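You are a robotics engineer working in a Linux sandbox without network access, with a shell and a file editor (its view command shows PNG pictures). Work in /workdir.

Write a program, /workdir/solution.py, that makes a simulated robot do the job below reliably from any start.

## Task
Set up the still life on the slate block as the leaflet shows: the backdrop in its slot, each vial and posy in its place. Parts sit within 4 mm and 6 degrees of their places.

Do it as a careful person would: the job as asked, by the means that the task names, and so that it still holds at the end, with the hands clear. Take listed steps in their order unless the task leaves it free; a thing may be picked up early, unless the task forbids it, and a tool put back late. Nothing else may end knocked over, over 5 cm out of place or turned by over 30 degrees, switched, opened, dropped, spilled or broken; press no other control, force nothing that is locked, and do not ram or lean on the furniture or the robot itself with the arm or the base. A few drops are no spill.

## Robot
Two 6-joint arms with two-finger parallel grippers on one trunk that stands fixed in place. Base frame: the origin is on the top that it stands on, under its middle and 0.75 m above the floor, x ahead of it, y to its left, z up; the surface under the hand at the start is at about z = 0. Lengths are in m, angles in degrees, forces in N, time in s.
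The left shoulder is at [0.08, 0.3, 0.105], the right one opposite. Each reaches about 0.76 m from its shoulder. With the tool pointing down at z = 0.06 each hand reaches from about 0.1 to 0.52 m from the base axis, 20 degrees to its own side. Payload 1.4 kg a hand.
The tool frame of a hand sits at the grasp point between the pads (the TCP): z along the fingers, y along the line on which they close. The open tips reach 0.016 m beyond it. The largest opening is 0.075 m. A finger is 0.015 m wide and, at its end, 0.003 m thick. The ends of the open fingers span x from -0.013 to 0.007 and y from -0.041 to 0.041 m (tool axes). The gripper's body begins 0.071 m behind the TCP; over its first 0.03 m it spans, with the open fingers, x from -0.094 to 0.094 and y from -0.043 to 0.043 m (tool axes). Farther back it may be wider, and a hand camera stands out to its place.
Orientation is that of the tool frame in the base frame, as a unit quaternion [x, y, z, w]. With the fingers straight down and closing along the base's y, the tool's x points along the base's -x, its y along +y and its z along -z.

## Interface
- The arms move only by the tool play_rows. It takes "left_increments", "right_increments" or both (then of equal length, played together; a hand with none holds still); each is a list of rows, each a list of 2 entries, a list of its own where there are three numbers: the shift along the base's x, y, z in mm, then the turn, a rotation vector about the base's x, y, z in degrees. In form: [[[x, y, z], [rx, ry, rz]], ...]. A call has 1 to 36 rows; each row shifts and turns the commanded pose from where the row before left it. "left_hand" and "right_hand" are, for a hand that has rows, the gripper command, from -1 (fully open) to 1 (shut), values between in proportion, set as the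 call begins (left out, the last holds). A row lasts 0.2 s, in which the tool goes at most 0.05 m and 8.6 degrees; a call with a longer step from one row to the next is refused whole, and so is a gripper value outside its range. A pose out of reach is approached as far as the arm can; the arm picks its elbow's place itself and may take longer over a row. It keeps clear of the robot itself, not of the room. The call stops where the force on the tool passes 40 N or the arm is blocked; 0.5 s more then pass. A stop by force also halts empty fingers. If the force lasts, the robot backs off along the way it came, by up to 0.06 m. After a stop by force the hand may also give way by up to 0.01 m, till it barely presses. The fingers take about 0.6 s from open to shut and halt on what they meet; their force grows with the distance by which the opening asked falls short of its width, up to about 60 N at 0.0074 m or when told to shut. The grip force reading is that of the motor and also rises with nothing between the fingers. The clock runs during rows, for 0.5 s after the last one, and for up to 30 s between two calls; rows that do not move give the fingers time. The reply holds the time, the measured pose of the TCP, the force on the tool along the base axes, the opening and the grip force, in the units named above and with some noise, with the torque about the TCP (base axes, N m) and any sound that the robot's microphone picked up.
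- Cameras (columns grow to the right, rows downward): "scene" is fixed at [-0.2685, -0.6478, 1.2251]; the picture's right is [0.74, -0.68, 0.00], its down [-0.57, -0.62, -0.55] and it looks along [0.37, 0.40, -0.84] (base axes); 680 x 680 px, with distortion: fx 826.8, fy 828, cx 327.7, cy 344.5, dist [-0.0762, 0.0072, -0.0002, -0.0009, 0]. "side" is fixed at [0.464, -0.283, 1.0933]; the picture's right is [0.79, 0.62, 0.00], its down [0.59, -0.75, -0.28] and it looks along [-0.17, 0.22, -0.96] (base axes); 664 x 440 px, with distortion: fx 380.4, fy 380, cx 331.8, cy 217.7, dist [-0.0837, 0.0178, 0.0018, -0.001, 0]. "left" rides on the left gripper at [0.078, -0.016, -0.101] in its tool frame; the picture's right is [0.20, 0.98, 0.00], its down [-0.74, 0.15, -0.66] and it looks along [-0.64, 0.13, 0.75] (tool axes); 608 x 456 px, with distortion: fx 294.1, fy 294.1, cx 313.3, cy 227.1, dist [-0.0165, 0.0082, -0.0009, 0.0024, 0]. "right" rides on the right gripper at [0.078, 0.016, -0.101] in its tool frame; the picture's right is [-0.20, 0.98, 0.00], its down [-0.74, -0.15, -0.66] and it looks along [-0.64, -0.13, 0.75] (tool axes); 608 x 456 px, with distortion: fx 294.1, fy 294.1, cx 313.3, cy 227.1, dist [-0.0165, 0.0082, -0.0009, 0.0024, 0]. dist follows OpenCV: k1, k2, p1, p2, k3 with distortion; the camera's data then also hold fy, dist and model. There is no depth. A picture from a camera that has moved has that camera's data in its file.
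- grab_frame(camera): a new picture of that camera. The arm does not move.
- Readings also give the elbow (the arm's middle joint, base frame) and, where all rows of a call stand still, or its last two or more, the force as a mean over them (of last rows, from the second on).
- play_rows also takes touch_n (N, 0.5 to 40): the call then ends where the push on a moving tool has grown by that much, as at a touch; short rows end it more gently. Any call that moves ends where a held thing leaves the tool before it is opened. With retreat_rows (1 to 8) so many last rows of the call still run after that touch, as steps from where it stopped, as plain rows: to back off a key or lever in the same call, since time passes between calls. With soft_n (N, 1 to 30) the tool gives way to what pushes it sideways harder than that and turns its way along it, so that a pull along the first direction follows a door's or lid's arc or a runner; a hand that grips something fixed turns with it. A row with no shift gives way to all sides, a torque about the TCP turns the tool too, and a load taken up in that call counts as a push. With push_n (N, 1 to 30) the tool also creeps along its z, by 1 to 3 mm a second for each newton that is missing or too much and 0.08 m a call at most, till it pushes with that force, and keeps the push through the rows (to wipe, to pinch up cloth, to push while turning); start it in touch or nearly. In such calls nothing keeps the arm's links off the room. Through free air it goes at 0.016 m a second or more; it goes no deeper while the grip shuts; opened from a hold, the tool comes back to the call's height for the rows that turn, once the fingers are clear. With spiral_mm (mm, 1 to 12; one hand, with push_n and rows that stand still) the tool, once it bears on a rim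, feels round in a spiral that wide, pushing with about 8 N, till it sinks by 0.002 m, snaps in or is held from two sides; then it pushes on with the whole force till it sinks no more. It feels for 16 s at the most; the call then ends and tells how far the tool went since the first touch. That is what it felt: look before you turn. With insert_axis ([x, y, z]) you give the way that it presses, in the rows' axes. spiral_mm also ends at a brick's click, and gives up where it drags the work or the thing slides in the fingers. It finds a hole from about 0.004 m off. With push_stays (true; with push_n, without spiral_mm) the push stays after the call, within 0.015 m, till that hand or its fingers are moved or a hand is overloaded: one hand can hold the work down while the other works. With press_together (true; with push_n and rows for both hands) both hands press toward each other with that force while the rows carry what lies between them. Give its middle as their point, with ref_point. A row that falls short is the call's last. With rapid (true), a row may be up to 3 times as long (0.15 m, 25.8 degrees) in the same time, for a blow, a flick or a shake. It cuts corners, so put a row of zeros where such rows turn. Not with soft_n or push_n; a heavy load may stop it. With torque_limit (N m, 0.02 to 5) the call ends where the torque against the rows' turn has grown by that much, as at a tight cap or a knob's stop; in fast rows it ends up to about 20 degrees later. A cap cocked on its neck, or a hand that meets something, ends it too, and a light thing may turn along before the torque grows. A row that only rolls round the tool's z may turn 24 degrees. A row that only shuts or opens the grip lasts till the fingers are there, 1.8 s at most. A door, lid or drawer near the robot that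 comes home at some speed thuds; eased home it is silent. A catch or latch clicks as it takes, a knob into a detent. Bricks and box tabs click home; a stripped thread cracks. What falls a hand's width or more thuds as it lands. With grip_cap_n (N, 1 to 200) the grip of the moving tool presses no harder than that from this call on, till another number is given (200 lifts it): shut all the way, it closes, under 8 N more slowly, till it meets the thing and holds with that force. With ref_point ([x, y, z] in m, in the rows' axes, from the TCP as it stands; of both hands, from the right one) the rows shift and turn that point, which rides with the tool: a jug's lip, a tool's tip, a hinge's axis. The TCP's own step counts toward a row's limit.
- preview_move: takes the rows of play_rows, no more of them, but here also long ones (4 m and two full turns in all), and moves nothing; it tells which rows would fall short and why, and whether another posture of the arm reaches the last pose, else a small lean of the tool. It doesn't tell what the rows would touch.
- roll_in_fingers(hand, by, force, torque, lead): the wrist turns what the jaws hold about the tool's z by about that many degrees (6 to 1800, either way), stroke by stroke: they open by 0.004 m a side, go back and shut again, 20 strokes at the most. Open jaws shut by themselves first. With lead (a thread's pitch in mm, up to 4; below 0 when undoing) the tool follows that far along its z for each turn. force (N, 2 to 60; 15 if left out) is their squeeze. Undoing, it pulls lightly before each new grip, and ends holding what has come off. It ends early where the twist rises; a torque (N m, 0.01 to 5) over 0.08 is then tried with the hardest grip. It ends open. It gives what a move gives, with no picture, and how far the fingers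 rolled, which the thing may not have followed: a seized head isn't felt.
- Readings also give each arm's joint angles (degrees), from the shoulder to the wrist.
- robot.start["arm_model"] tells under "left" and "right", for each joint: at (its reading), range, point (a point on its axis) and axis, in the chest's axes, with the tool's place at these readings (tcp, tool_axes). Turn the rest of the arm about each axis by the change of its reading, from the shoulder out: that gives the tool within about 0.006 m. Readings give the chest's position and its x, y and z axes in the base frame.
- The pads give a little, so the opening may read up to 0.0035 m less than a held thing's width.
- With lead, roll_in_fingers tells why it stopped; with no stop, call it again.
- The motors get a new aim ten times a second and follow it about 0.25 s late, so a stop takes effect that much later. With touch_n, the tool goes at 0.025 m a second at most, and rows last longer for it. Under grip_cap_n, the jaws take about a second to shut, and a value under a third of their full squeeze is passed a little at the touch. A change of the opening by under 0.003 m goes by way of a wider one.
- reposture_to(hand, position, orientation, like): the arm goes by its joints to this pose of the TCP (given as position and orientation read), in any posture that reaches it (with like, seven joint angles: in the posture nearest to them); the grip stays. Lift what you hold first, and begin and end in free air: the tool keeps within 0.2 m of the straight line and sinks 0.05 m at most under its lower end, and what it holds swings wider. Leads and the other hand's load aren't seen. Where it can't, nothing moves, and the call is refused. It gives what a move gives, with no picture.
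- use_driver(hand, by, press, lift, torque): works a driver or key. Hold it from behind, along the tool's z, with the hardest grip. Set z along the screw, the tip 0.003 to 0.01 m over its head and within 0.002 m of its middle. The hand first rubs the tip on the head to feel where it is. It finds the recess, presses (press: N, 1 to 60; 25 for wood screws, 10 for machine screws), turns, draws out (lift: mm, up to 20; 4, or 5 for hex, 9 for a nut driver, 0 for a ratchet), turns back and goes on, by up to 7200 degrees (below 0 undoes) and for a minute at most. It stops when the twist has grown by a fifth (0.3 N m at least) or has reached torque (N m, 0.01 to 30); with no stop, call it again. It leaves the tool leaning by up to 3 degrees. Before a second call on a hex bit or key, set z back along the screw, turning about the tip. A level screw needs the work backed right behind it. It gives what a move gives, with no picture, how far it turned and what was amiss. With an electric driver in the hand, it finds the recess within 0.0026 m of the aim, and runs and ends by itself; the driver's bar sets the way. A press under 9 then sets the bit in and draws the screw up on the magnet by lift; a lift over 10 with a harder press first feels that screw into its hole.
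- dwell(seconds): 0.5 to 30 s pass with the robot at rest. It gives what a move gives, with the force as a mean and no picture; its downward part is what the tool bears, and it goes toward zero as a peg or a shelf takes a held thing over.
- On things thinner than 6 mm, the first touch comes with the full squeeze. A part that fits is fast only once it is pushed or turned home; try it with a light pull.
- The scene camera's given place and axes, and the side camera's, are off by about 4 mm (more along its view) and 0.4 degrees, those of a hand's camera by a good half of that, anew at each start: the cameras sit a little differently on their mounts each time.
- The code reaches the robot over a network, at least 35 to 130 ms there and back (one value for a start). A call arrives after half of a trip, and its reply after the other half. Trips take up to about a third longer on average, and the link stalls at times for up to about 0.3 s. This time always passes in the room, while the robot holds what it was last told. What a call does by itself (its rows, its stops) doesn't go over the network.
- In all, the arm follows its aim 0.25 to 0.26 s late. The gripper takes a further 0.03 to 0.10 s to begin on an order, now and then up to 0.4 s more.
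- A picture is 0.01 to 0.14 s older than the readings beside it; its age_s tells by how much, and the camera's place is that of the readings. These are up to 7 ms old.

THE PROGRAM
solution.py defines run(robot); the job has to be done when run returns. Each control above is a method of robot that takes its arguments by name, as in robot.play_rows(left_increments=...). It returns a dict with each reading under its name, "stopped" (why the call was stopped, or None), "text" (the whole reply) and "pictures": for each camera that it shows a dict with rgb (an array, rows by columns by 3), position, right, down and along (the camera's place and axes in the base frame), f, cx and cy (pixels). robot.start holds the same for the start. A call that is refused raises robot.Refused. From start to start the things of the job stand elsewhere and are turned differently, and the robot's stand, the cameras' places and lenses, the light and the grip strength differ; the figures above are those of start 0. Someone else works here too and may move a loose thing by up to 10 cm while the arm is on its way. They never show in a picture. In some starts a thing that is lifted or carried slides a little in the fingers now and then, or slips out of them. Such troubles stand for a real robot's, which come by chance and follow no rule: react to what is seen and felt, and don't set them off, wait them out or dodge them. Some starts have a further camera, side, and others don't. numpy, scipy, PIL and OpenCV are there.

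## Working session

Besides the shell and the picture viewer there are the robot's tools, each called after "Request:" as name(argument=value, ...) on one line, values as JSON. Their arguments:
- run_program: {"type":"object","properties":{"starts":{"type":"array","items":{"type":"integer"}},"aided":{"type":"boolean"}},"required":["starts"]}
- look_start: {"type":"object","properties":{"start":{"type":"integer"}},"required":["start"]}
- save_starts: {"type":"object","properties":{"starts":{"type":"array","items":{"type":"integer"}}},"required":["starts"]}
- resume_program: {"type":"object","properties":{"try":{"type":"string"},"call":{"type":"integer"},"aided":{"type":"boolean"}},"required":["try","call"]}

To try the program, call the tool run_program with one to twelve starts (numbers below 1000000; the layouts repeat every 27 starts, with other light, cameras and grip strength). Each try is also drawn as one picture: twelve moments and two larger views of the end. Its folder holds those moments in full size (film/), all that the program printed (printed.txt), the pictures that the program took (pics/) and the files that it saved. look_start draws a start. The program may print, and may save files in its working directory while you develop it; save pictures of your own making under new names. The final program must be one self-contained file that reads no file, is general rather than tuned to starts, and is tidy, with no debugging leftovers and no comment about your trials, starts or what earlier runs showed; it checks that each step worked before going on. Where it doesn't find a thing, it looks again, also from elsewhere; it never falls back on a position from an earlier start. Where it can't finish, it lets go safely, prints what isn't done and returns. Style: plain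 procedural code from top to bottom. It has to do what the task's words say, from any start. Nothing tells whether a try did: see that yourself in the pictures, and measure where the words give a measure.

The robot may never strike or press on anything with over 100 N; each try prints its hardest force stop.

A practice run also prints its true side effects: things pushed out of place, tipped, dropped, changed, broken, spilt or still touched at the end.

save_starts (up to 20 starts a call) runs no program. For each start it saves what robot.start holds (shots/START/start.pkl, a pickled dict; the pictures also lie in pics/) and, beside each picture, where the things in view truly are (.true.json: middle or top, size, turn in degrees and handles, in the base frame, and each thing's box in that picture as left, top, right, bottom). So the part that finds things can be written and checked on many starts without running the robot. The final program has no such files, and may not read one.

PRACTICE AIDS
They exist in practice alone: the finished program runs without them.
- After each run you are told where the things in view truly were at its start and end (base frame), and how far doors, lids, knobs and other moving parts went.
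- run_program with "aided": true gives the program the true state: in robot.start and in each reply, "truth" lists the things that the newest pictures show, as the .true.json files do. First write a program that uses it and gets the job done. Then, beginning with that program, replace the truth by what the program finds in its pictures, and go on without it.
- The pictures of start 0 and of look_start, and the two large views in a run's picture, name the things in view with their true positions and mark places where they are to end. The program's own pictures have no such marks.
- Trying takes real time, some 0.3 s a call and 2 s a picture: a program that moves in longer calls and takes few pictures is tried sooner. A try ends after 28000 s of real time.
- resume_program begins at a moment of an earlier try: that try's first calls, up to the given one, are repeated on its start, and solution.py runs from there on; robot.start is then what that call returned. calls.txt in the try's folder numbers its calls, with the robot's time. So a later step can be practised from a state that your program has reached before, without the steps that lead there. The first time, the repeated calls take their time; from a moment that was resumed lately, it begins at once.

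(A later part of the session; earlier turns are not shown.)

```bash
cd /workdir && cat src/c_room.py src/e_plan.py
```

```text
from a_kin import *
from b_cam import *
# ---------------------------------------------------------------- the parts and their places

BLOCK_HALF = np.array([0.11, 0.043])
BLOCK_TOP, BLOCK_FLOOR = 0.03, 0.008
HOLE_PITCH, HOLE_Y, HOLE_RADIUS = 0.065, -0.018, 0.01012
SLOT_Y, SLOT_HALF = 0.031, np.array([0.0908, 0.0018])
BOARD_HALF, BOARD_HEIGHT, BOARD_THICK = 0.09, 0.22, 0.003
VIAL_RADIUS, VIAL_FLOOR, RIM_RADIUS, RIM_HALF = 0.01, 0.005, 0.0086, 0.001
VIAL_HEIGHT = {"blue": 0.072, "orange": 0.088, "green": 0.056}
STEM_RADIUS, POSY_HEAD, POSY_RESTING, POSY_SLOPE = 0.0055, 0.175, 0.014, 0.085
TABLE_HALF = np.array([0.6, 0.4])

# The leaflet, seen with the backdrop behind: from the left, yellow in blue, teal in orange, pink in green.
COLUMN = {"blue": -1, "orange": 0, "green": 1, "yellow": -1, "teal": 0, "pink": 1}
VIALS, POSIES = ("blue", "orange", "green"), ("yellow", "teal", "pink")
VIAL_OF = dict(zip(POSIES, VIALS))
THINGS = ("block", "board") + VIALS + POSIES


def kind_of(name):
    return "vial" if name in VIALS else "posy" if name in POSIES else name


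def title_of(name):
    return f"{name} {kind_of(name)}" if name in COLUMN else name


def middle_of(name):
    return UP * {"board": BOARD_HEIGHT / 2, "block": BLOCK_TOP, "posy": 0.105}.get(kind_of(name), VIAL_HEIGHT.get(name, 0) / 2)


def place_of(name, block):
    """Where a part's frame (at its foot, z along it) is to end."""
    if name == "board":
        return block @ frame(position=(0, SLOT_Y, BLOCK_FLOOR))
    return block @ frame(position=(COLUMN[name] * HOLE_PITCH, HOLE_Y, BLOCK_FLOOR + VIAL_FLOOR * (name in POSIES)))


def holder_of(board):
    return flat_frame(*board[:2, 3], yaw_of(board[:3, 0]))


def lying(pose, height, back, slope=0.0):
    """The frame of a long part that lies along a level pose's x, with its foot so far back."""
    return pose @ frame(about(1, np.pi / 2 - slope), (0, 0, height)) @ frame(position=(0, 0, -back))


def on_table(table, points, margin=0.0):
    return (abs(apply(inverse(table), points)[..., :2]) < TABLE_HALF - margin).all(-1)


# ---------------------------------------------------------------- room for the arm

FINGER_BALLS = 0.001 * np.array([(x, y, z, r) for z, y, r, row in (
    (13, 1.5, 3.5, (0,)), (6, 2, 3.5, (1, -5)), (-2, 2.5, 4, (1, -5, -11)), (-11, 3.5, 5, (0, -10, -20)),
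    (-21, 6.5, 7.5, (-2, -15, -28)), (-34, 10, 10.5, (-5, -22, -40)), (-50, 12, 13, (-7, -30, -55)),
    (-61, 12, 13, (-60, -81)), (-72, 11, 13, (-8, -44, -80))) for x in row])
PALM_BALLS = 0.001 * np.array(
    [(x, y, -78, 13) for x in (-8, -26, -44, -62, -80) for y in (-31, 31)]
    + [(x, y, -78, 13) for x in (-8, -80) for y in (-10, 10)]
    + [(-76, y, -100, 17) for y in (-9, 9)] + [(-12, y, -92, 12) for y in (-26, 0, 26)]
    + [(-44, 0, z, 31) for z in (-100, -122, -144, -166)]
    + [(x, 0, -118, 14) for x in (0, 20, 40, 60)])
ARM_BALLS = ((1, [(0, 0, 0.16, 0.04), (0, 0, 0.21, 0.04)]),
             (2, [(0, 0, 0, 0.055)] + [(x, 0, 0.06, 0.036) for x in (0.04, 0.08, 0.12, 0.16, 0.2)]),
             (3, [(0, 0, 0, 0.044), (0.03, 0, 0.01, 0.036), (0.072, 0, 0.055, 0.035), (0.072, 0, 0.08, 0.036)]))


def slab(pose, centre, half, rounding=0.0):
    """An obstacle: a box grown by a radius."""
    pose = pose @ frame(position=centre)
    span = np.abs(pose[:3, :3]) @ half + rounding
    return pose[:3, :3], pose[:3, 3], np.asarray(half, float), rounding, span


def rod(a, b, radius):
    along = unit(np.subtract(b, a))
    side = unit(np.cross(along, [0.36, 0.8, 0.48]))
    pose = frame(np.array([side, np.cross(along, side), along]).T, np.add(a, b) / 2)
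    return slab(pose, (0, 0, 0), (0, 0, np.linalg.norm(np.subtract(b, a)) / 2), radius)


def grown(solid, by):
    return (*solid[:3], solid[3] + by, solid[4] + by)


def solids(name, pose):
    kind = kind_of(name)
    if kind == "vial":
        return [slab(pose, (0, 0, VIAL_HEIGHT[name] / 2), (0.004, 0.004, VIAL_HEIGHT[name] / 2 - 0.005), 0.006)]
    if kind == "posy":
        return [slab(pose, (0, 0, 0.075), (0, 0, 0.07), 0.008), slab(pose, (0, 0, 0.175), (0, 0, 0.02), 0.027)]
    if kind == "leaflet":
        return [slab(pose @ frame(about(0, -0.505), (0, -0.023, 0.1325)), (0, 0.02, 0), (0.21, 0.02, 0.151), 0.004),
                slab(pose, (0, 0.05, 0.07), (0.21, 0.047, 0.07), 0.004)]
    if kind == "table":
        return [slab(pose, (0, 0.91, 1), (2, 0.5, 1.5)), slab(pose, (1.25, 0, 1), (0.5, 2, 1.5)),
                slab(pose, (-1.22, 0, 0), (0.5, 0.5, 0.27))]
    if kind == "unseen":
        return [slab(pose, (1.22, 0, 0), (1, 2, 0.24)), slab(np.eye(4), (1, 0, 0), (1, 2, 0.1))]
    centre, half = {"block": ((0, 0, 0.015), (0.11, 0.043, 0.015)), "board": ((0, 0, 0.11), (0.09, 0.002, 0.11)),
                    "holder": ((0, 0, 0.013), (0.04, 0.03, 0.013)), "rest": ((0, 0, 0.007), (0.012, 0.1, 0.0075))}[kind]
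    return [slab(pose, centre, half)]


def part_balls(name):
    """Balls that cover a carried part, in its own frame."""
    if name in VIALS:
        return np.array([(0, 0, z, 0.011) for z in np.linspace(0.009, VIAL_HEIGHT[name] - 0.009, 6)])
    if name in POSIES:
        return np.array([(0, 0, z, 0.007) for z in np.arange(0.005, 0.135, 0.012)]
                        + [(0, 0, z, 0.023) for z in (0.155, 0.173, 0.191)])
    return np.array([(x, 0, z, 0.004) for x in np.linspace(-0.087, 0.087, 11) for z in np.linspace(0.003, 0.217, 12)
                     if abs(x) > 0.08 or z < 0.01 or z > 0.21 or abs(abs(x) - 0.035) < 0.005])


def body_solids(hand, other_q, berth=0.0):
    """The arms' feet, and with an extra berth the trunk and the other arm."""
    rotations, points, tool = chain(OTHER[hand], other_q)
    feet = [rod((0, 0, 0), (0, 0, 0.06), 0.057), rod(FOOT[hand], FOOT[hand] + [0, 0, 0.1], 0.06),
            *[slab(np.eye(4), foot, (0.037, 0.1, 0.066), 0.005) for foot in FOOT.values()]]
    trunk = [rod((-0.01, 0, 0.11), (-0.161, 0, 0.544), 0.03), rod((-0.161, 0, 0.56), (-0.113, 0, 0.669), 0.08)]
    arm = [rod(points[0], points[1], 0.06), rod(points[1], points[2], 0.056),
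           rod(points[2] + rotations[2] @ [0.03, 0, 0.06], points[3], 0.046),
           rod(points[4], points[4] + rotations[3] @ [0, 0, 0.08], 0.04),
           rod(points[3], apply(tool, (-0.044, 0, -0.1)), 0.046),
           slab(tool, (-0.044, 0, -0.07), (0.046, 0.06, 0.03), 0.004),
           slab(tool, (-0.02, 0, -0.014), (0.024, 0.045, 0.028), 0.004),
           rod(apply(tool, (0, 0, -0.12)), apply(tool, (0.083, 0, -0.107)), 0.034)]
    return feet + [grown(solid, berth / 2) for solid in trunk] + [grown(solid, berth) for solid in arm]


def arm_balls(hand, q, width, load):
    rotations, points, tool = chain(hand, q)
    finger = FINGER_BALLS + [0, width / 2, 0, 0]
    camera = np.r_[apply(MOUNT[hand], (0, 0, -0.007)), 0.02]
    balls = np.vstack([finger, finger * [1, -1, 1, 1], PALM_BALLS, camera, load])
    centres = [balls[:, :3] @ np.swapaxes(tool[:, :3, :3], 1, 2) + tool[:, None, :3, 3]]
    radii = [balls[:, 3]]
    for k, link in ARM_BALLS:
        link = np.array(link)
        centres.append(link[:, :3] @ np.swapaxes(rotations[k], 1, 2) + points[k][:, None])
        radii.append(link[:, 3])
    return np.concatenate(centres, 1), np.concatenate(radii), len(balls), points


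def gap_to_rod(centres, a, b):
    along, offset = (b - a)[:, None], centres - a[:, None]
    share = np.clip((offset * along).sum(-1) / (along * along).sum(-1), 0, 1)
    return np.linalg.norm(offset - share[..., None] * along, axis=-1)


def clearance(hand, q, obstacles, width, load=np.zeros((0, 4)), limit=0.04):
    """For each posture, the least gap between the arm with its load and the room, up to a limit."""
    q = np.atleast_2d(q)
    if len(q) > 500:
        return np.concatenate([clearance(hand, some, obstacles, width, load, limit) for some in np.array_split(q, 2)])
    centres, radii, in_hand, points = arm_balls(hand, q, width, load)
    gaps = np.minimum(centres[..., 2] - radii + 0.008 * (radii < 0.0036), limit)
    some = np.r_[0:in_hand - len(load):3, in_hand - len(load) - 1:in_hand]
    own = (gap_to_rod(centres[:, some], points[1], points[2]) - radii[some] - 0.045).min(1)
    some = np.r_[in_hand - len(load) - 1:in_hand]
    own = np.minimum(own, (gap_to_rod(centres[:, some], centres[:, in_hand + 3], points[3]) - radii[some] - 0.035).min(1))
    ahead = unit((points[1] - points[0]) @ STAND[hand][:3, :3] * [1, 1, 0])
    own = np.minimum(own, np.einsum("ni,ni->n", points[4] - points[0], ahead) - 0.05)
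    flat, flat_gaps = centres.reshape(-1, 3), gaps.reshape(-1)
    x, y, z = np.ascontiguousarray(flat.T, np.float32)
    reach = np.tile(radii + limit, len(centres)).astype(np.float32)
    for rotation, centre, half, rounding, span in obstacles:
        (cx, cy, cz), (sx, sy, sz) = centre.tolist(), span.tolist()
        near = np.flatnonzero(np.maximum(np.maximum(abs(x - cx) - sx, abs(y - cy) - sy), abs(z - cz) - sz) < reach)
        if len(near):
            beyond = np.maximum(np.abs((flat[near] - centre) @ rotation) - half, 0)
            gap = np.sqrt(np.einsum("ij,ij->i", beyond, beyond)) - rounding - reach[near] + limit
            flat_gaps[near] = np.minimum(flat_gaps[near], gap)
    return np.minimum(flat_gaps.reshape(gaps.shape).min(1), own)
from c_room import *
# ---------------------------------------------------------------- grips and ways

OPENING = {"board": 0.026, "vial": 0.042, "posy": 0.032}
LETTING_GO = {"board": 0.02, "vial": 0.034, "posy": 0.024}
THICKNESS = {"board": BOARD_THICK, "vial": 2 * VIAL_RADIUS, "posy": 2 * STEM_RADIUS}
ROOMY, TIGHT, HOVER = 0.014, 0.003, 0.01
BOARD_TWISTS = np.radians([0, 6, -6, 12, -12, 17, -17])  # where no grip is square to it, the board turns into the fingers
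NO_LOAD = np.zeros((0, 4))


def parked(job):
    return dict(job, q=PARKED)


def obstacles_for(job, hand, without=(), berth=0.0):
    return body_solids(hand, job["q"][OTHER[hand]], berth) + [
        solid for name, pose in job["world"].items() if name not in without for solid in solids(name, pose)]


def gap_to_part(name, grips, balls):
    centres = balls[:, :3] @ np.swapaxes(grips[..., :3, :3], -1, -2) + grips[..., None, :3, 3]
    return np.min([(np.linalg.norm(np.maximum(abs(centres - centre) - half, 0), axis=-1) - rounding - balls[:, 3]).min(-1)
                   for _, centre, half, rounding, _ in solids(name, np.eye(4))], 0)


def exits_of(name, grips):
    """For each grip, three shifts in the part's frame that free the open fingers, and which of them are of use."""
    back = -grips[:, :3, 2]
    ways = np.stack([back, UP + 0 * back, unit(back * [1, 1, 0] + [1e-6, 0, 0])], 1)
    lengths = np.arange(0.02, 0.125, 0.01)
    moved = shifted(grips[:, None, None], ways[:, :, None] * lengths[:, None])
    free = gap_to_part(name, moved, FINGER_BALLS) > 0.014
    unhindered = np.minimum(gap_to_part(name, moved, PALM_BALLS),
                            gap_to_part(name, moved, FINGER_BALLS + [0, OPENING[kind_of(name)] / 2, 0, 0])) > 0
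    usable = (free & np.logical_and.accumulate(unhindered, -1)).any(-1)
    return ways * lengths[free.argmax(-1)][..., None], usable


def grips_of(name):
    """The tool's poses in a part's frame that hold it, and how much less each is liked."""
    kind = kind_of(name)
    if kind == "board":
        options = [(x, z, lean, 0, 0.01 * abs(x)) for x in (-0.08, -0.06, -0.03, 0, 0.03, 0.06, 0.08)
                   for z in (0.06, 0.1, 0.14, 0.17, 0.19, 0.21) for lean in range(-110, 111, 10)]
    elif kind == "vial":
        top = VIAL_HEIGHT[name]
        options = [(0, z, lean, 0, 0.03 * z + 0.003 * (abs(lean) < 20)) for z in (top - 0.012, max(0.038, top - 0.034))
                   for lean in (-90, -75, -60, -45, -30, -15, 0, 15, 30, 45, 60)]
    else:
        options = [(0, z, lean, back, 0.03 * (0.104 - z) + 0.3 * back) for z in (0.06, 0.08, 0.104) for back in (0, 0.007)
                   for lean in (-120, -95, -80, -68, -58, -50, -42, 45, 55, 64, 72, 82, 100, 125)]
    x, z, lean, back, dislike = np.array(options).T
    grips = frame(about(1, -np.radians(lean)) @ np.diag([-1.0, 1, -1]), np.c_[x, 0 * x, z])
    grips = grips @ frame(position=np.c_[0.003 * (kind == "vial") + 0 * x, 0 * x, -back])
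    camera = [0.083, 0, -0.107, 0.018]
    fingers = FINGER_BALLS + [0, THICKNESS[kind] / 2, 0, 0]
    usable = (gap_to_part(name, grips, np.vstack([PALM_BALLS, camera])) > 0.003) & (gap_to_part(name, grips, fingers) > -0.007)
    return grips[usable], dislike[usable]


def ways_in(name, grips):
    """The ways by which a held part can enter its place: poses relative to the seated part, the deepest first."""
    if name not in POSIES:
        return [(frame(position=np.outer((0, BLOCK_TOP - BLOCK_FLOOR + HOVER), UP))[:, None], 0.0)]
    full = VIAL_HEIGHT[VIAL_OF[name]] - VIAL_FLOOR
    deep = np.clip(grips[:, 2, 3] - 0.026, 0.03, full)
    shallow = np.clip(full + grips[:, 2, 3] - 0.118, 0.034, full)
    ways = []
    for depth, lean, dislike in ((deep, 0, 0), (shallow, 0, 0.002), (shallow, -10, 0.004), (shallow, 10, 0.004)):
        depths = np.array([depth, 0.014 + 0 * deep, -HOVER + 0 * deep])
        leans = np.radians([0.3 * lean, lean, lean])[:, None]
        ways.append((frame(about(1, leans), full * UP) @ frame(position=-depths[..., None] * UP), dislike))
    return ways


def rate(job, hand, name, pose, grips, placing=False, extra=()):
    """For each grip, the most room that the hand has at a part's pose and on its way to and from there."""
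    obstacles = obstacles_for(job, hand, [name]) + list(extra)
    width = (LETTING_GO if placing else OPENING)[kind_of(name)]
    spins = pose @ frame(about(2, np.radians(np.arange(0, 360, 180 if name == "board" else 6))))
    spins = spins[abs(spins[:, 2, 1]) < 0.45]
    best = [{"score": -1.0}] * len(grips)
    for steps, dislike in ways_in(name, grips) if placing else [(np.eye(4)[None, None], 0.0)]:
        parts = np.broadcast_to(spins[None, :, None] @ steps[:, None], (len(steps), len(spins), len(grips), 4, 4))
        if not placing:
            parts = np.concatenate([parts, shifted(parts, 0.028 * UP)])
        q, room = joints_for(hand, parts @ grips)
        wanted = np.array([choice["score"] for choice in best]) < ROOMY - dislike
        spin, grip = np.nonzero((room.min(0) > 0) & wanted)
        if not len(grip):
            continue
        score = room_score(hand, q[:, spin, grip], room[:, spin, grip], obstacles, width)
        spin, grip, score = spin[score > 0], grip[score > 0], score[score > 0]
        if not len(grip):
            continue
        released = steps[0] @ grips  # a posy that is let go early sinks on between the fingers
        exits, usable = exits_of(name, released)
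        usable &= (gap_to_part(name, released, np.vstack([PALM_BALLS, FINGER_BALLS + [0, width / 2, 0, 0]])) > 0)[:, None]
        away = spins[spin, None] @ shifted(released[grip, None], exits[grip] * np.reshape((0.5, 1), (2, 1, 1, 1)))
        scores = room_score(hand, *joints_for(hand, away), obstacles, width)
        scores = np.where(usable[grip], np.minimum(scores, score[:, None]), -1) - [0, 0.001, 0.001]
        scores -= dislike + 0.01 * abs(spins[spin, 2, 1:2]) + 0.001 * (q[0, spin, grip, 4:5] ** 2)
        for g in np.unique(grip):
            k = np.flatnonzero(grip == g)[scores[grip == g].max(1).argmax()]
            if scores[k].max() > best[g]["score"]:
                best[g] = {"score": scores[k].max(), "hand": hand, "grip": grips[g], "parts": parts[:, spin[k], g],
                           "away": away[1, k, scores[k].argmax()]}
    return best


def room_score(hand, q, room, obstacles, width):
    """The least of the gaps and of the joints' room (0.2 m a radian) along the first axis; little gain once roomy."""
    gaps = np.zeros(room.shape)
    if (room > 0).any():
        gaps[room > 0] = clearance(hand, q[room > 0], obstacles, width, limit=0.03)
    least = np.minimum(gaps, 0.2 * room + TIGHT * (room > 0)).min(0)
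    return np.minimum(least, 0.016 + 0.2 * least)


def scores_of(choices):
    return np.array([choice["score"] for choice in choices])


def resting_pose(name, x, y, yaw):
    if name in POSIES:
        return lying(flat_frame(x, y, yaw), POSY_RESTING, 0.105, POSY_SLOPE)
    return flat_frame(x, y, yaw)


def free_spots(job, name, count):
    """Poses on the table where a part can be put down to be taken anew, the roomiest first."""
    poses = np.array([resting_pose(name, *spot) for spot in RANDOM.uniform((0.08, -0.6, -np.pi), (0.52, 0.3, np.pi), (8 * count, 3))])
    centres = part_balls(name)[:, :3] @ np.swapaxes(poses[:, :3, :3], 1, 2) + poses[:, None, :3, 3]
    things = [rod(foot, foot + 0.1 * UP, 0.1) for foot in (FOOT["left"], FOOT["right"], 0 * UP)] + [
        solid for other, pose in job["world"].items() if other != name for solid in solids(other, pose)]
    gaps = np.min([np.linalg.norm(np.maximum(abs((centres - centre) @ rotation) - half, 0), axis=-1).min(1) - rounding
                   for rotation, centre, half, rounding, _ in things], 0)
    gaps[~on_table(job["world"]["table"], centres, 0.07).all(1)] = 0
    order = np.argsort(-np.minimum(gaps, 0.06), kind="stable")
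    return poses[order[gaps[order] > 0.03][:count]]


def plan_transfer(job, name):
    """How to take a part, and where to put it down first if that grip cannot bring it to its place."""
    grips, dislike = grips_of(name)
    for _, grip in job["held"].values():
        grips, dislike = np.concatenate([grip[None], grips]), np.r_[0, dislike]
    dislike = np.tile(dislike, 2)
    goal = place_of(name, job["world"]["block"])
    for twist in BOARD_TWISTS if name == "board" and not job["held"] else (0,):
        twisted = frame(about(2, twist) @ grips[:, :3, :3], grips[:, :3, 3])
        picks = [choice for hand in HANDS for choice in rate(job, hand, name, job["world"][name], twisted)]
        if scores_of(picks).max() > 2 * TIGHT:
            break
    taking = (scores_of(picks) - dislike * 0.5) * RANDOM.uniform(0.85 ** job["mishaps"], 1, len(picks))
    for hand in job["held"]:
        taking = np.where(np.arange(len(picks)) == HANDS.index(hand) * len(grips), ROOMY, -1.0)
    placing = np.concatenate([scores_of(rate(job, hand, name, goal, grips, True)) for hand in HANDS]) - dislike
    direct = np.minimum(taking, placing)
    score, pick, spot = direct.max(), picks[direct.argmax()], None
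    hope = min(taking.max(), placing.max(), ROOMY)
    if score < 0.7 * hope and name == "board":
        for k in np.argsort(-taking * RANDOM.uniform(0.7, 1, len(taking)))[:8]:
            if score < min(0.7 * hope, taking[k]):
                passing = min(taking[k], plan_handover(job, HANDS[k // len(grips)], name, grips[k % len(grips)])["score"])
                if passing > score:
                    score, pick = passing, picks[k]
    elif score < 0.7 * hope:
        useful = (np.maximum(taking, placing) > max(score, 0.4 * hope)).reshape(2, -1)
        for pose in free_spots(job, name, 150):
            there = np.full(useful.shape, -1.0)
            for k, hand in enumerate(HANDS):
                if useful[k].any():
                    there[k, useful[k]] = scores_of(rate(job, hand, name, pose, grips[useful[k]]))
            first, second = np.minimum(taking, there.ravel()), np.minimum(placing, there.ravel())
            if min(first.max(), second.max()) > max(score, 1.25 * direct.max()) + 0.001:
                score, pick, spot = min(first.max(), second.max()), picks[first.argmax()], pose
            if score > 0.85 * hope:
                break
    return score, pick, spot


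def next_part(job, names):
    """Which of these parts to set first, so that the tightest of them has the most room."""
    block, room = job["world"]["block"], {}
    for name in names:
        grips = grips_of(name)[0]
        others = [other for other in names if other != name]
        room[name] = max(scores_of(rate(job, hand, name, job["world"][name], grips)).max() for hand in HANDS)
        for count in range(len(others), -1, -1):
            for earlier in itertools.combinations(others, count):
                extra = [solid for other in earlier for solid in solids(other, place_of(other, block))]
                best = room.get((name, frozenset(others)), -1)
                for hand in HANDS[::-1]:
                    if best < ROOMY:
                        best = max(best, scores_of(rate(job, hand, name, place_of(name, block), grips, True, extra)).max())
                room[name, frozenset(earlier)] = best
    return max(itertools.permutations(names), key=lambda order: sorted(
        np.minimum([room[order[0]]] + [room[name, frozenset(order[:k])] for k, name in enumerate(order)], ROOMY)))[0]


def plan_handover(job, giver, name, grip, any_grip=False):
    """A pose in the air where the other hand can take the board, if possible by a grip that suits its place."""
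    taker = OTHER[giver]
    grips, dislike = grips_of(name)
    placing, own = (scores_of(rate(parked(job), hand, name, place_of(name, job["world"]["block"]), grips, True)) - dislike
                    for hand in (taker, giver))
    if any_grip:
        placing = 0.5 * ROOMY - dislike
    elif placing.max() < 0.6 * min(own.max(), ROOMY):
        placing = ROOMY - dislike
    grips, placing = np.concatenate([grips, flat_frame(0, 0, np.pi) @ grips]), np.tile(placing, 2)
    apart = np.linalg.norm(grips[:, :3, 3] - grip[:3, 3], axis=1) > 0.08
    useful = apart & (placing > 0.5 * min(placing[apart].max(), ROOMY))
    grips, placing = grips[useful], placing[useful]
    exits, usable = exits_of(name, grips)
    count, best = 60000, {"score": 0.0}
    which, way = RANDOM.integers(len(grips), size=count), RANDOM.integers(3, size=count)
    yaw, lean, tilt = RANDOM.uniform(-1, 1, (3, count)) * [[np.pi], [0.9], [0.5]]
    poses = frame(about(2, yaw) @ about(0, lean) @ about(1, tilt), RANDOM.uniform((0.15, -0.25, 0.18), (0.5, 0.25, 0.5), (count, 3)))
    poses = poses @ frame(position=-UP * BOARD_HEIGHT / 2)
    giver_exits, giver_usable = exits_of(name, grip[None])
    leave = giver_exits[0, giver_usable[0].argmax()]
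    q_giver, room_giver = joints_for(giver, poses @ shifted(grip, np.outer((0, 1), leave))[:, None])
    q_taker, room_taker = joints_for(taker, poses @ np.stack([grips[which], shifted(grips[which], exits[which, way])]))
    promise = np.minimum(0.1 * np.minimum(room_giver, room_taker).min(0), placing[which]) * usable[which, way]
    promise *= 1 - 0.15 * np.hypot(lean, tilt)
    for k in np.argsort(-promise * RANDOM.uniform(0.6, 1, count))[:400]:
        if promise[k] > best["score"]:
            there = dict(job, q={giver: q_giver[0, k], taker: q_taker[0, k]})
            gap = min(clearance(giver, q_giver[:, k], obstacles_for(there, giver, [name]), OPENING[name]).min(),
                      clearance(taker, q_taker[:, k], obstacles_for(there, taker, [name]), OPENING[name]).min(),
                      clearance(giver, q_giver[0, k], obstacles_for(parked(job), giver, [name]), 0, load_of(name, grip))[0])
            if min(0.6 * gap, promise[k]) > best["score"]:
                best = {"score": min(0.6 * gap, promise[k]), "hand": taker, "grip": grips[which[k]], "parts": poses[k][None],
                        "away": poses[k] @ shifted(grips[which[k]], exits[which[k], way[k]]), "leave": leave}
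    return best if any_grip or best["score"] > TIGHT else plan_handover(job, giver, name, grip, True)


def load_of(name, grip):
    balls = part_balls(name)
    return np.c_[apply(inverse(grip), balls[:, :3]), balls[:, 3]]


def between(a, b, step):
    return np.linspace(a, b, int(np.linalg.norm((b - a) * JOINT_LEVER) / step) + 2)


def find_way(hand, start, goal, obstacles, width, load, margin):
    """Postures between which the arm moves clear of everything: two random trees, then short cuts."""
    ends = np.array([start, goal])
    at_ends = clearance(hand, ends, obstacles, width, load)

    def reached(a, b):
        line = between(a, b, 0.008)
        needed = (at_ends - 0.002 + 0.12 * np.linalg.norm((line[:, None] - ends) * JOINT_LEVER, axis=2)).min(1)
        bad = np.flatnonzero(clearance(hand, line, obstacles, width, load) < np.minimum(needed, margin))
        return (b, True) if not len(bad) else (line[max(bad[0] - 2, 0)], False)

    trees = [[[start]], [[goal]]]
    for round_ in range(900):
        growing, other = trees[round_ % 2], trees[1 - round_ % 2]
        aim = growing[RANDOM.integers(len(growing))][-1] + RANDOM.normal(size=6) * RANDOM.choice((0.1, 0.3, 0.8)) * (round_ > 0)
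        aim = np.clip(aim, JOINT_LOW + 0.06, JOINT_HIGH - 0.06) if round_ else start
        for tree in (growing, other):
            nearest = tree[np.linalg.norm((np.array([way[-1] for way in tree]) - aim) * JOINT_LEVER, axis=1).argmin()]
            aim, met = reached(nearest[-1], aim)
            tree.append(nearest + [aim])
        if met:
            break
    else:
        return None
    way = trees[0][-1] + trees[1][-1][-2::-1]
    for _ in range(2):
        points = [start] + [q for a, b in zip(way, way[1:]) for q in between(a, b, 0.1)[1:]]
        way, k = [start], 0
        while k < len(points) - 1:
            k = next((j for j in range(len(points) - 1, k + 1, -1) if reached(points[k], points[j])[1]), k + 1)
            way.append(points[k])
    return way
```

```bash
cd /workdir && cat src/f_move.py src/a_kin.py src/b_cam.py
```

```text
from e_plan import *
# ---------------------------------------------------------------- moving

# Per joint: how far friction holds it back, how that and its sag grow with each N m of weight, and its N m a radian.
STICTION = np.radians([0.45, 0.43, 0.3, 0.6, 0.62, 0.63])
STICTION_UNDER_LOAD = np.radians([0, 0.095, 0.105, 0.25, 0.8, 0])
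SAG = np.radians([0, 0.023, 0.027, 0.08, 0.55, 0])
MOST_DROOP = np.radians([0.4, 0.6, 0.6, 1.5, 1.5, 1.5])
STIFFNESS = np.array([80, 80, 80, 10, 10, 10.0])
SWAY = np.array([1, 1, -1, 1, 1, 1])
LINK_MASS = ((0, 0, 0, 0), (1.47, 0, 0, 0.13), (0.98, 0.12, 0, 0.054), (0.47, 0.06, 0, 0.054), (0.4, 0, 0, 0), (0.7, 0.075, 0, -0.005))
OUT_OF_REACH = "out of reach"
HELD_WIDTH = {"board": (0.0009, 0.005), "vial": (0.0155, 0.022), "posy": (0.002, 0.014)}


def check(condition, trouble):
    if not condition:
        raise RuntimeError(trouble)


def weight_torques(hand, q):
    rotations, points, _ = chain(hand, q)
    weights = [(mass, points[k] + rotations[k] @ centre) for k, (mass, *centre) in enumerate(LINK_MASS)]
    moments = np.array([sum(mass * (centre - points[k]) for mass, centre in weights[k:]) for k in range(6)])
    return 9.81 * (np.cross(UP, moments) * [rotations[k][:, JOINT_AXIS[k]] for k in range(6)]).sum(1)


def joint_error(hand, q, trend, values):
    """How far the joints are from their readings: offset, play after the last motion, sag, and play under the weight."""
    torque = weight_torques(hand, q)
    return values[..., 0:6] + values[..., 6:12] * trend + values[..., 12:18] * torque + values[..., 18:24] * np.tanh(torque / 0.06)


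def aim_for(job, hand, q, trend=0):
    """What to ask of the motors for a posture, and how far friction would hold each joint back from it."""
    torque = weight_torques(hand, q)
    return (q - joint_error(hand, q, trend, arm_values(job, hand)) - SAG * torque + job["droop"][hand],
            STICTION + STICTION_UNDER_LOAD * abs(torque))


def motor_angles(hand, pose):
    return joints_for(hand, STAND[hand] @ pose)[0]


def motor_pose(hand, angles):
    return inverse(STAND[hand]) @ tool_pose(hand, angles)


def arm_values(job, hand):
    return job["value"][job["index"][hand]]


def tool_of(job, hand):
    return tool_pose(hand, job["q"][hand])


def take_readings(job, reply):
    job["reply"] = reply
    for hand in HANDS:
        job["read"][hand] = frame(Rotation.from_quat(reply[hand + "_orientation"]).as_matrix(), reply[hand + "_position"])
        angles = motor_angles(hand, job["read"][hand])
        job["q"][hand] = angles + joint_error(hand, angles, job["trend"][hand], arm_values(job, hand))
        job["width"][hand] = reply[hand + "_width"]


def send(job, hand, aims, **options):
    """Plays the rows that lead the commanded pose through these poses; tells why they were stopped, if so."""
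    rows, before = [], job["aim"][hand]
    for aim in aims:
        shift, spin = 1000 * (aim - before)[:3, 3], np.degrees(turn_vector(aim[:3, :3] @ before[:3, :3].T))
        count = int(max(np.linalg.norm(shift) / 48, np.linalg.norm(spin) / 8.4)) + 1
        shift, spin = (shift / count).round(1), (spin / count).round(2)
        rows += [[shift, spin]] * count
        before = frame(turn(np.radians(count * spin)) @ before[:3, :3], before[:3, 3] + 0.001 * count * shift)
    job["aim"][hand] = before
    for chunk in np.array_split(np.array(rows), -(-len(rows) // 36)):
        take_readings(job, job["robot"].play_rows(**{hand + "_increments": chunk.tolist()}, **options))
        if job["reply"]["stopped"] or OUT_OF_REACH in job["reply"]["text"]:
            job["aim"][hand] = job["read"][hand]
            job["adrift"].add(hand)
            return job["reply"]["stopped"] or OUT_OF_REACH
    return None


def follow(job, hand, postures, **options):
    """Goes through postures, one a row, aiming ahead by what the joints' friction holds back."""
    aims, before, trend = [], job["q"][hand], job["trend"][hand]
    for q in postures:
        trend, before = np.clip(trend + (q - before) / 0.004, -1, 1), q
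        angles, stiction = aim_for(job, hand, q, trend)
        aims.append(angles + 0.9 * stiction * trend)
    job["trend"][hand] = trend
    return send(job, hand, motor_pose(hand, aims + [aims[-1], angles]), **options)


def paced(hand, way, step):
    """Postures along a way, about a step of the tool apart, easing in and out."""
    line = np.vstack([between(a, b, 0.003) for a, b in zip(way, way[1:])])
    moves = six_of(inverse(tool_pose(hand, line[:-1])) @ tool_pose(hand, line[1:]))
    length = np.r_[0, np.cumsum(np.max([np.linalg.norm(moves[:, :3], axis=1), 0.33 * np.linalg.norm(moves[:, 3:], axis=1),
                                        0.25 * abs(np.diff(line, axis=0)).max(1)], 0) + 1e-9)]
    count = int(length[-1] / step) + 3
    steps = np.minimum(np.minimum(np.arange(count) + 1.0, count - 0.4 - np.arange(count)), 2.5)
    return np.array([np.interp(np.cumsum(steps) / steps.sum() * length[-1], length, angles) for angles in line.T]).T


def clear_way(job, hand, goal, berth):
    """Postures, one a row, that bring the arm with its load to a goal, as far from everything as can be found."""
    name, grip = job["held"].get(hand, (None, None))
    ends, bulk = np.array([job["q"][hand], goal]), (job["width"][hand], load_of(name, grip) if name else NO_LOAD)
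    spare = clearance(hand, ends, body_solids(hand, job["q"][OTHER[hand]], berth), *bulk).min() - 0.025
    for berth, margin in ((np.clip(berth + spare, 0, berth), 0.028), (0, 0.022), (0, 0.012), (0, 0.012)):
        way = find_way(hand, *ends, obstacles_for(job, hand, [name], berth), *bulk, margin)
        if way is not None:
            break
    check(way is not None, f"the {hand} arm has no clear way")
    return paced(hand, way, 0.03 if name else 0.04)


def travel(job, hand, goal):
    """Brings the arm to a posture; where the robot won't go so near itself, it goes back and farther round."""
    start = job["q"][hand]
    job["droop"][hand] *= abs(goal - start).max() < 0.5
    for berth in (0.035, 0.08):
        stopped = follow(job, hand, clear_way(job, hand, goal, berth))
        carry_along(job, hand)
        if not stopped and hand in job["adrift"]:
            regain_aim(job, hand, goal)
        if not stopped or abs(job["q"][hand] - goal).max() < 0.06:
            return
        check(stopped == OUT_OF_REACH, f"the {hand} arm was stopped: {stopped}")
        follow(job, hand, clear_way(job, hand, start, 0))
        carry_along(job, hand)
    check(False, f"the {hand} arm can't get past the robot's body")


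def regain_aim(job, hand, posture):
    """After a call has ended early the commanded pose is in doubt; swayed free of friction, the arm shows it."""
    job["adrift"].discard(hand)
    settle(job, hand, tool_pose(hand, posture), np.inf)
    job["droop"][hand] = np.zeros(6)
    job["aim"][hand] = motor_pose(hand, aim_for(job, hand, job["q"][hand])[0])


def try_travel(job, hand, goal):
    """Travels where that is only of use, not needed; tells whether it got there."""
    try:
        travel(job, hand, goal)
    except RuntimeError:
        log("no travel", traceback.format_exc()[-200:])  # DEV
        return False
    return True


def blend(a, b, count):
    share = np.arange(1, count + 1)[:, None] / count
    return frame(turn(share * turn_vector(b[:3, :3] @ a[:3, :3].T)) @ a[:3, :3], a[:3, 3] + share * (b - a)[:3, 3])


def glide(job, hand, pose, step=0.008, **options):
    """Moves the tool straight to a pose."""
    now = tool_of(job, hand)
    move = six_of(inverse(now) @ pose)
    count = int(max(np.linalg.norm(move[:3]), 0.2 * np.linalg.norm(move[3:])) / step) + 1
    stopped = follow(job, hand, joints_for(hand, blend(now, pose, count))[0], **options)
    carry_along(job, hand)
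    return stopped


def settle(job, hand, pose, tolerance=0.0015, sway=1.4, point=(0, 0, 0)):
    """Frees the joints from their friction by a fading sway about the pose, until a point of the tool rests there."""
    q = joints_for(hand, pose)[0]
    job["trend"][hand] = np.zeros(6)
    for gain in (0.6, 0.5, 0.4, 0.3):
        angles, stiction = aim_for(job, hand, q)
        sizes = np.arange(sway, 0.3, -0.15)
        sizes = np.r_[np.repeat(sizes * (-1) ** np.arange(len(sizes))[::-1], 2), 0]
        send(job, hand, motor_pose(hand, angles + np.outer(sizes, SWAY * stiction)))
        carry_along(job, hand)
        job["droop"][hand] = np.clip(job["droop"][hand] + gain * (q - job["q"][hand]), -MOST_DROOP, MOST_DROOP)
        tool, sway = tool_of(job, hand), min(sway, 1.2)
        miss = np.r_[(apply(tool, point) - apply(pose, point)) * [1, 1, 0.5], 0.08 * six_of(inverse(pose) @ tool)[3:]]
        if np.linalg.norm(miss) < tolerance or force_on(job, hand) > 7:
            break


def bear(job, hand, poses, points, forces, sway=0.9):
    """Leads the tool through poses, swaying against the joints' friction, while it presses with forces at points."""
    q = joints_for(hand, poses)[0]
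    rotations, origins, _ = chain(hand, q)
    torques = np.stack([(np.cross(rotation[:, :, axis], points - origin) * forces).sum(1)
                        for rotation, origin, axis in zip(rotations, origins, JOINT_AXIS)], 1)
    sizes = sway * np.resize([1, 1, -1, -1], len(q)) * np.minimum(np.arange(len(q))[::-1] / 3, 1)
    job["trend"][hand] = np.zeros(6)
    angles, stiction = aim_for(job, hand, q[-1])
    send(job, hand, motor_pose(hand, angles + q - q[-1] + torques / STIFFNESS + np.outer(sizes, SWAY * stiction)))
    carry_along(job, hand)


def force_on(job, hand):
    return np.linalg.norm(job["reply"][hand + "_contact_force"])


def holding(job, hand):
    least, most = HELD_WIDTH[kind_of(job["held"][hand][0])]
    return least < job["width"][hand] < most


def carry_along(job, hand):
    if hand in job["held"]:
        name, grip = job["held"][hand]
        job["world"][name] = tool_of(job, hand) @ inverse(grip)
        job["spots"].pop(name, None)
        check(holding(job, hand), f"the {hand} hand has no hold of the {title_of(name)}")


def set_fingers(job, hand, width, rows=2, **options):
    send(job, hand, [job["aim"][hand]] * rows, **{hand + "_hand": float(np.clip(1 - width / 0.0375, -1, 1))}, **options)
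    return job["width"][hand]


def park(job, hand):
    if abs(job["q"][hand] - PARKED[hand]).max() > 0.1:
        travel(job, hand, PARKED[hand])


def lift_clear(job, hand, table):
    """Raises a hand straight up and off a near wall, leaning it only as far as the wrist needs, and draws it in."""
    way, start = [job["q"][hand]], tool_of(job, hand)
    if clearance(hand, way[0], solids("table", table)[:1], job["width"][hand])[0] < 0.03:
        start = shifted(start, -0.02 * table[:3, 1])
    leans = turn(np.outer(np.arange(0, 1.2, 0.02), about(2, way[0][0]) @ [0, -1, 0])) @ start[:3, :3]
    for z in np.arange(start[2, 3] + 0.01, 0.32, 0.02):
        q, room = joints_for(hand, frame(leans, np.r_[start[:2, 3], z]))
        if room.max() > 0.02:
            way.append(q[np.argmax(room > 0.02)])
    check(not follow(job, hand, paced(hand, way + [np.r_[way[-1][0], LOOKOUT[1:]]], 0.03)), f"the {hand} arm can't rise")
import itertools

import cv2
import numpy as np
from scipy.linalg import block_diag
from scipy.spatial.transform import Rotation

# ---------------------------------------------------------------- frames

UP = np.array([0.0, 0.0, 1.0])
RANDOM = np.random.default_rng(0)


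def unit(v):
    v = np.asarray(v, float)
    return v / (np.linalg.norm(v, axis=-1, keepdims=True) + 1e-12)


def turn(vector):
    return Rotation.from_rotvec(vector).as_matrix()


def turn_vector(matrix):
    return Rotation.from_matrix(matrix).as_rotvec()


def frame(rotation=np.eye(3), position=(0, 0, 0)):
    rotation, position = np.asarray(rotation, float), np.asarray(position, float)
    out = np.zeros(np.broadcast_shapes(rotation.shape[:-2], position.shape[:-1]) + (4, 4))
    out[..., :3, :3], out[..., :3, 3], out[..., 3, 3] = rotation, position, 1
    return out


def flat_frame(x, y, yaw, z=0.0):
    return frame(about(2, yaw), (x, y, z))


def inverse(pose):
    back = np.swapaxes(pose[..., :3, :3], -1, -2)
    return frame(back, -(back @ pose[..., :3, 3:])[..., 0])


def apply(pose, points):
    return np.asarray(points, float) @ pose[:3, :3].T + pose[:3, 3]


def shifted(pose, offset):
    return frame(pose[..., :3, :3], pose[..., :3, 3] + offset)


def nudge(six):
    """The pose for a shift and a rotation vector (..., 6)."""
    six = np.asarray(six, float)
    return frame(turn(six[..., 3:]), six[..., :3])


def six_of(pose):
    return np.concatenate([pose[..., :3, 3], turn_vector(pose[..., :3, :3])], -1)


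def adjoint(pose):
    """Takes a small shift and turn from the pose's own axes to those that it is given in."""
    rotation = pose[:3, :3]
    return np.block([[rotation, np.cross(pose[:3, 3], rotation.T).T], [np.zeros((3, 3)), rotation]])


def about(axis, angle):
    """Rotation matrices about a coordinate axis, for any array of angles."""
    angle = np.asarray(angle, float)
    i, j = (axis + 1) % 3, (axis + 2) % 3
    out = np.zeros(angle.shape + (3, 3))
    out[..., axis, axis] = 1
    out[..., i, i] = out[..., j, j] = np.cos(angle)
    out[..., j, i] = np.sin(angle)
    out[..., i, j] = -out[..., j, i]
    return out


def yaw_of(vector):
    return np.arctan2(vector[1], vector[0])


def wrap(angle):
    return (angle + np.pi) % (2 * np.pi) - np.pi


# ---------------------------------------------------------------- arm kinematics

HANDS = ("left", "right")
OTHER = {"left": "right", "right": "left"}
FOOT = {"left": np.array([0.06, 0.3, 0.0]), "right": np.array([0.06, -0.3, 0.0])}
JOINT_AXIS = (2, 1, 1, 1, 2, 0)
LINK = np.array([[0.02, 0, 0.105], [0, 0, 0.264], [0.245, 0, 0.06], [0.074, 0, 0], [0, 0, 0], [0.1663, 0, -0.044]])
TOOL_AXES = np.array([[0, 0, 1.0], [0, 1, 0], [-1, 0, 0]])
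JOINT_LOW = np.radians([-146, -88, -88, -88, -84, -118])
JOINT_HIGH = np.radians([146, 118, 85, 88, 84, 118])
JOINT_LEVER = np.array([0.45, 0.45, 0.4, 0.3, 0.25, 0.18])
PARKED = {hand: np.radians([0, -35, 8, 70, 0, 0]) for hand in HANDS}
LOOKOUT = np.radians([0, -25, -5, 80, 0, 0])

# How each arm's foot and joints are off from their readings, as far as the pictures have shown it.
STAND = {hand: np.eye(4) for hand in HANDS}
JOINT_OFFSET = {hand: np.zeros(6) for hand in HANDS}


def chain(hand, q):
    """Each link's rotation and origin, and the tool's pose, for joint angles q (..., 6)."""
    q = np.asarray(q, float)
    rotation, point = STAND[hand][:3, :3], apply(STAND[hand], FOOT[hand]) + np.zeros(q.shape[:-1] + (3,))
    rotations, points = [], []
    for k in range(6):
        rotation = rotation @ about(JOINT_AXIS[k], q[..., k])
        rotations.append(rotation)
        points.append(point)
        point = point + rotation @ LINK[k]
    return rotations, points, frame(rotation @ TOOL_AXES, point)


def tool_pose(hand, q):
    return chain(hand, q)[2]


def joints_for(hand, pose):
    """Joint angles for tool poses (..., 4, 4) and the room left to the nearest limit (below 0: out of reach)."""
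    pose = inverse(STAND[hand]) @ pose
    flange = pose[..., :3, :3] @ TOOL_AXES.T
    wrist = pose[..., :3, 3] - flange @ LINK[5] - FOOT[hand]
    q1 = np.arctan2(wrist[..., 1], wrist[..., 0])
    local = about(2, -q1) @ flange
    pitch = np.arctan2(-local[..., 2, 0], local[..., 0, 0])
    q5 = np.arcsin(np.clip(local[..., 1, 0], -1, 1))
    q6 = np.arctan2(-local[..., 1, 2], local[..., 1, 1])
    out = np.hypot(wrist[..., 0], wrist[..., 1]) - LINK[0, 0] - LINK[3, 0] * np.cos(pitch)
    high = wrist[..., 2] - LINK[0, 2] + LINK[3, 0] * np.sin(pitch)
    upper, fore = LINK[1, 2], np.linalg.norm(LINK[2])
    cosine = (out ** 2 + high ** 2 - upper ** 2 - fore ** 2) / (2 * upper * fore)
    bend = np.arccos(np.clip(cosine, -1, 1))
    q2 = np.arctan2(out, high) - np.arctan2(fore * np.sin(bend), upper + fore * np.cos(bend))
    q3 = bend - np.arctan2(LINK[2, 0], LINK[2, 2])
    q = np.stack([q1, q2, q3, wrap(pitch - q2 - q3), q5, q6], -1)
    low, high = JOINT_LOW + np.maximum(JOINT_OFFSET[hand], 0), JOINT_HIGH + np.minimum(JOINT_OFFSET[hand], 0)
    room = np.minimum(np.minimum(q - low, high - q).min(-1), (bend - 0.3) / 3)
    return q, room
from a_kin import *
# ---------------------------------------------------------------- cameras

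MOUNT = {"left": nudge([0.0782, -0.0162, -0.101, -0.5996, -0.4877, 1.3039]),
         "right": nudge([0.0782, 0.0162, -0.101, -0.515, -0.6322, 1.69])}
VIEW_NUMBERS = itertools.count()


def make_view(name, picture):
    axes = np.array([picture["right"], picture["down"], picture["along"]], float).T
    return {"name": name, "number": next(VIEW_NUMBERS), "rgb": np.array(picture["rgb"], np.uint8),
            "f": np.array([picture["f"], picture.get("fy", picture["f"])], float),
            "c": np.array([picture["cx"], picture["cy"]], float),
            "dist": np.array(picture.get("dist", np.zeros(5)), float),
            "read": frame(turn(turn_vector(axes)), picture["position"]),
            "pose": frame(turn(turn_vector(axes)), picture["position"])}


def pixels(view, local):
    """Pixels of points given in the camera's frame; far outside the picture for what it cannot see."""
    depth = np.maximum(local[..., 2], 1e-6)
    x, y = np.clip(local[..., 0] / depth, -20, 20), np.clip(local[..., 1] / depth, -20, 20)
    k1, k2, p1, p2, k3 = view["dist"].tolist()
    (fx, fy), (cx, cy) = view["f"].tolist(), view["c"].tolist()
    r2 = np.minimum(x * x + y * y, 2.5)
    gain = 1 + r2 * (k1 + r2 * (k2 + r2 * k3)) + 2 * (p1 * y + p2 * x)
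    return np.stack([(x * gain + p2 * r2) * fx + cx, (y * gain + p1 * r2) * fy + cy], -1)


def project(view, points):
    return pixels(view, apply(inverse(view["pose"]), points))


def sample(image, uv):
    """Bilinear samples of an image at pixels (..., 2); zero outside."""
    flat = np.asarray(uv, np.float32).reshape(-1, 2)
    padded = np.zeros((-(-max(len(flat), 1) // 512) * 512, 2), np.float32)
    padded[:len(flat)] = flat
    out = cv2.remap(image, padded.reshape(-1, 512, 2), None, cv2.INTER_LINEAR)
    return out.reshape((-1,) + image.shape[2:])[:len(flat)].reshape(np.shape(uv)[:-1] + image.shape[2:])
```

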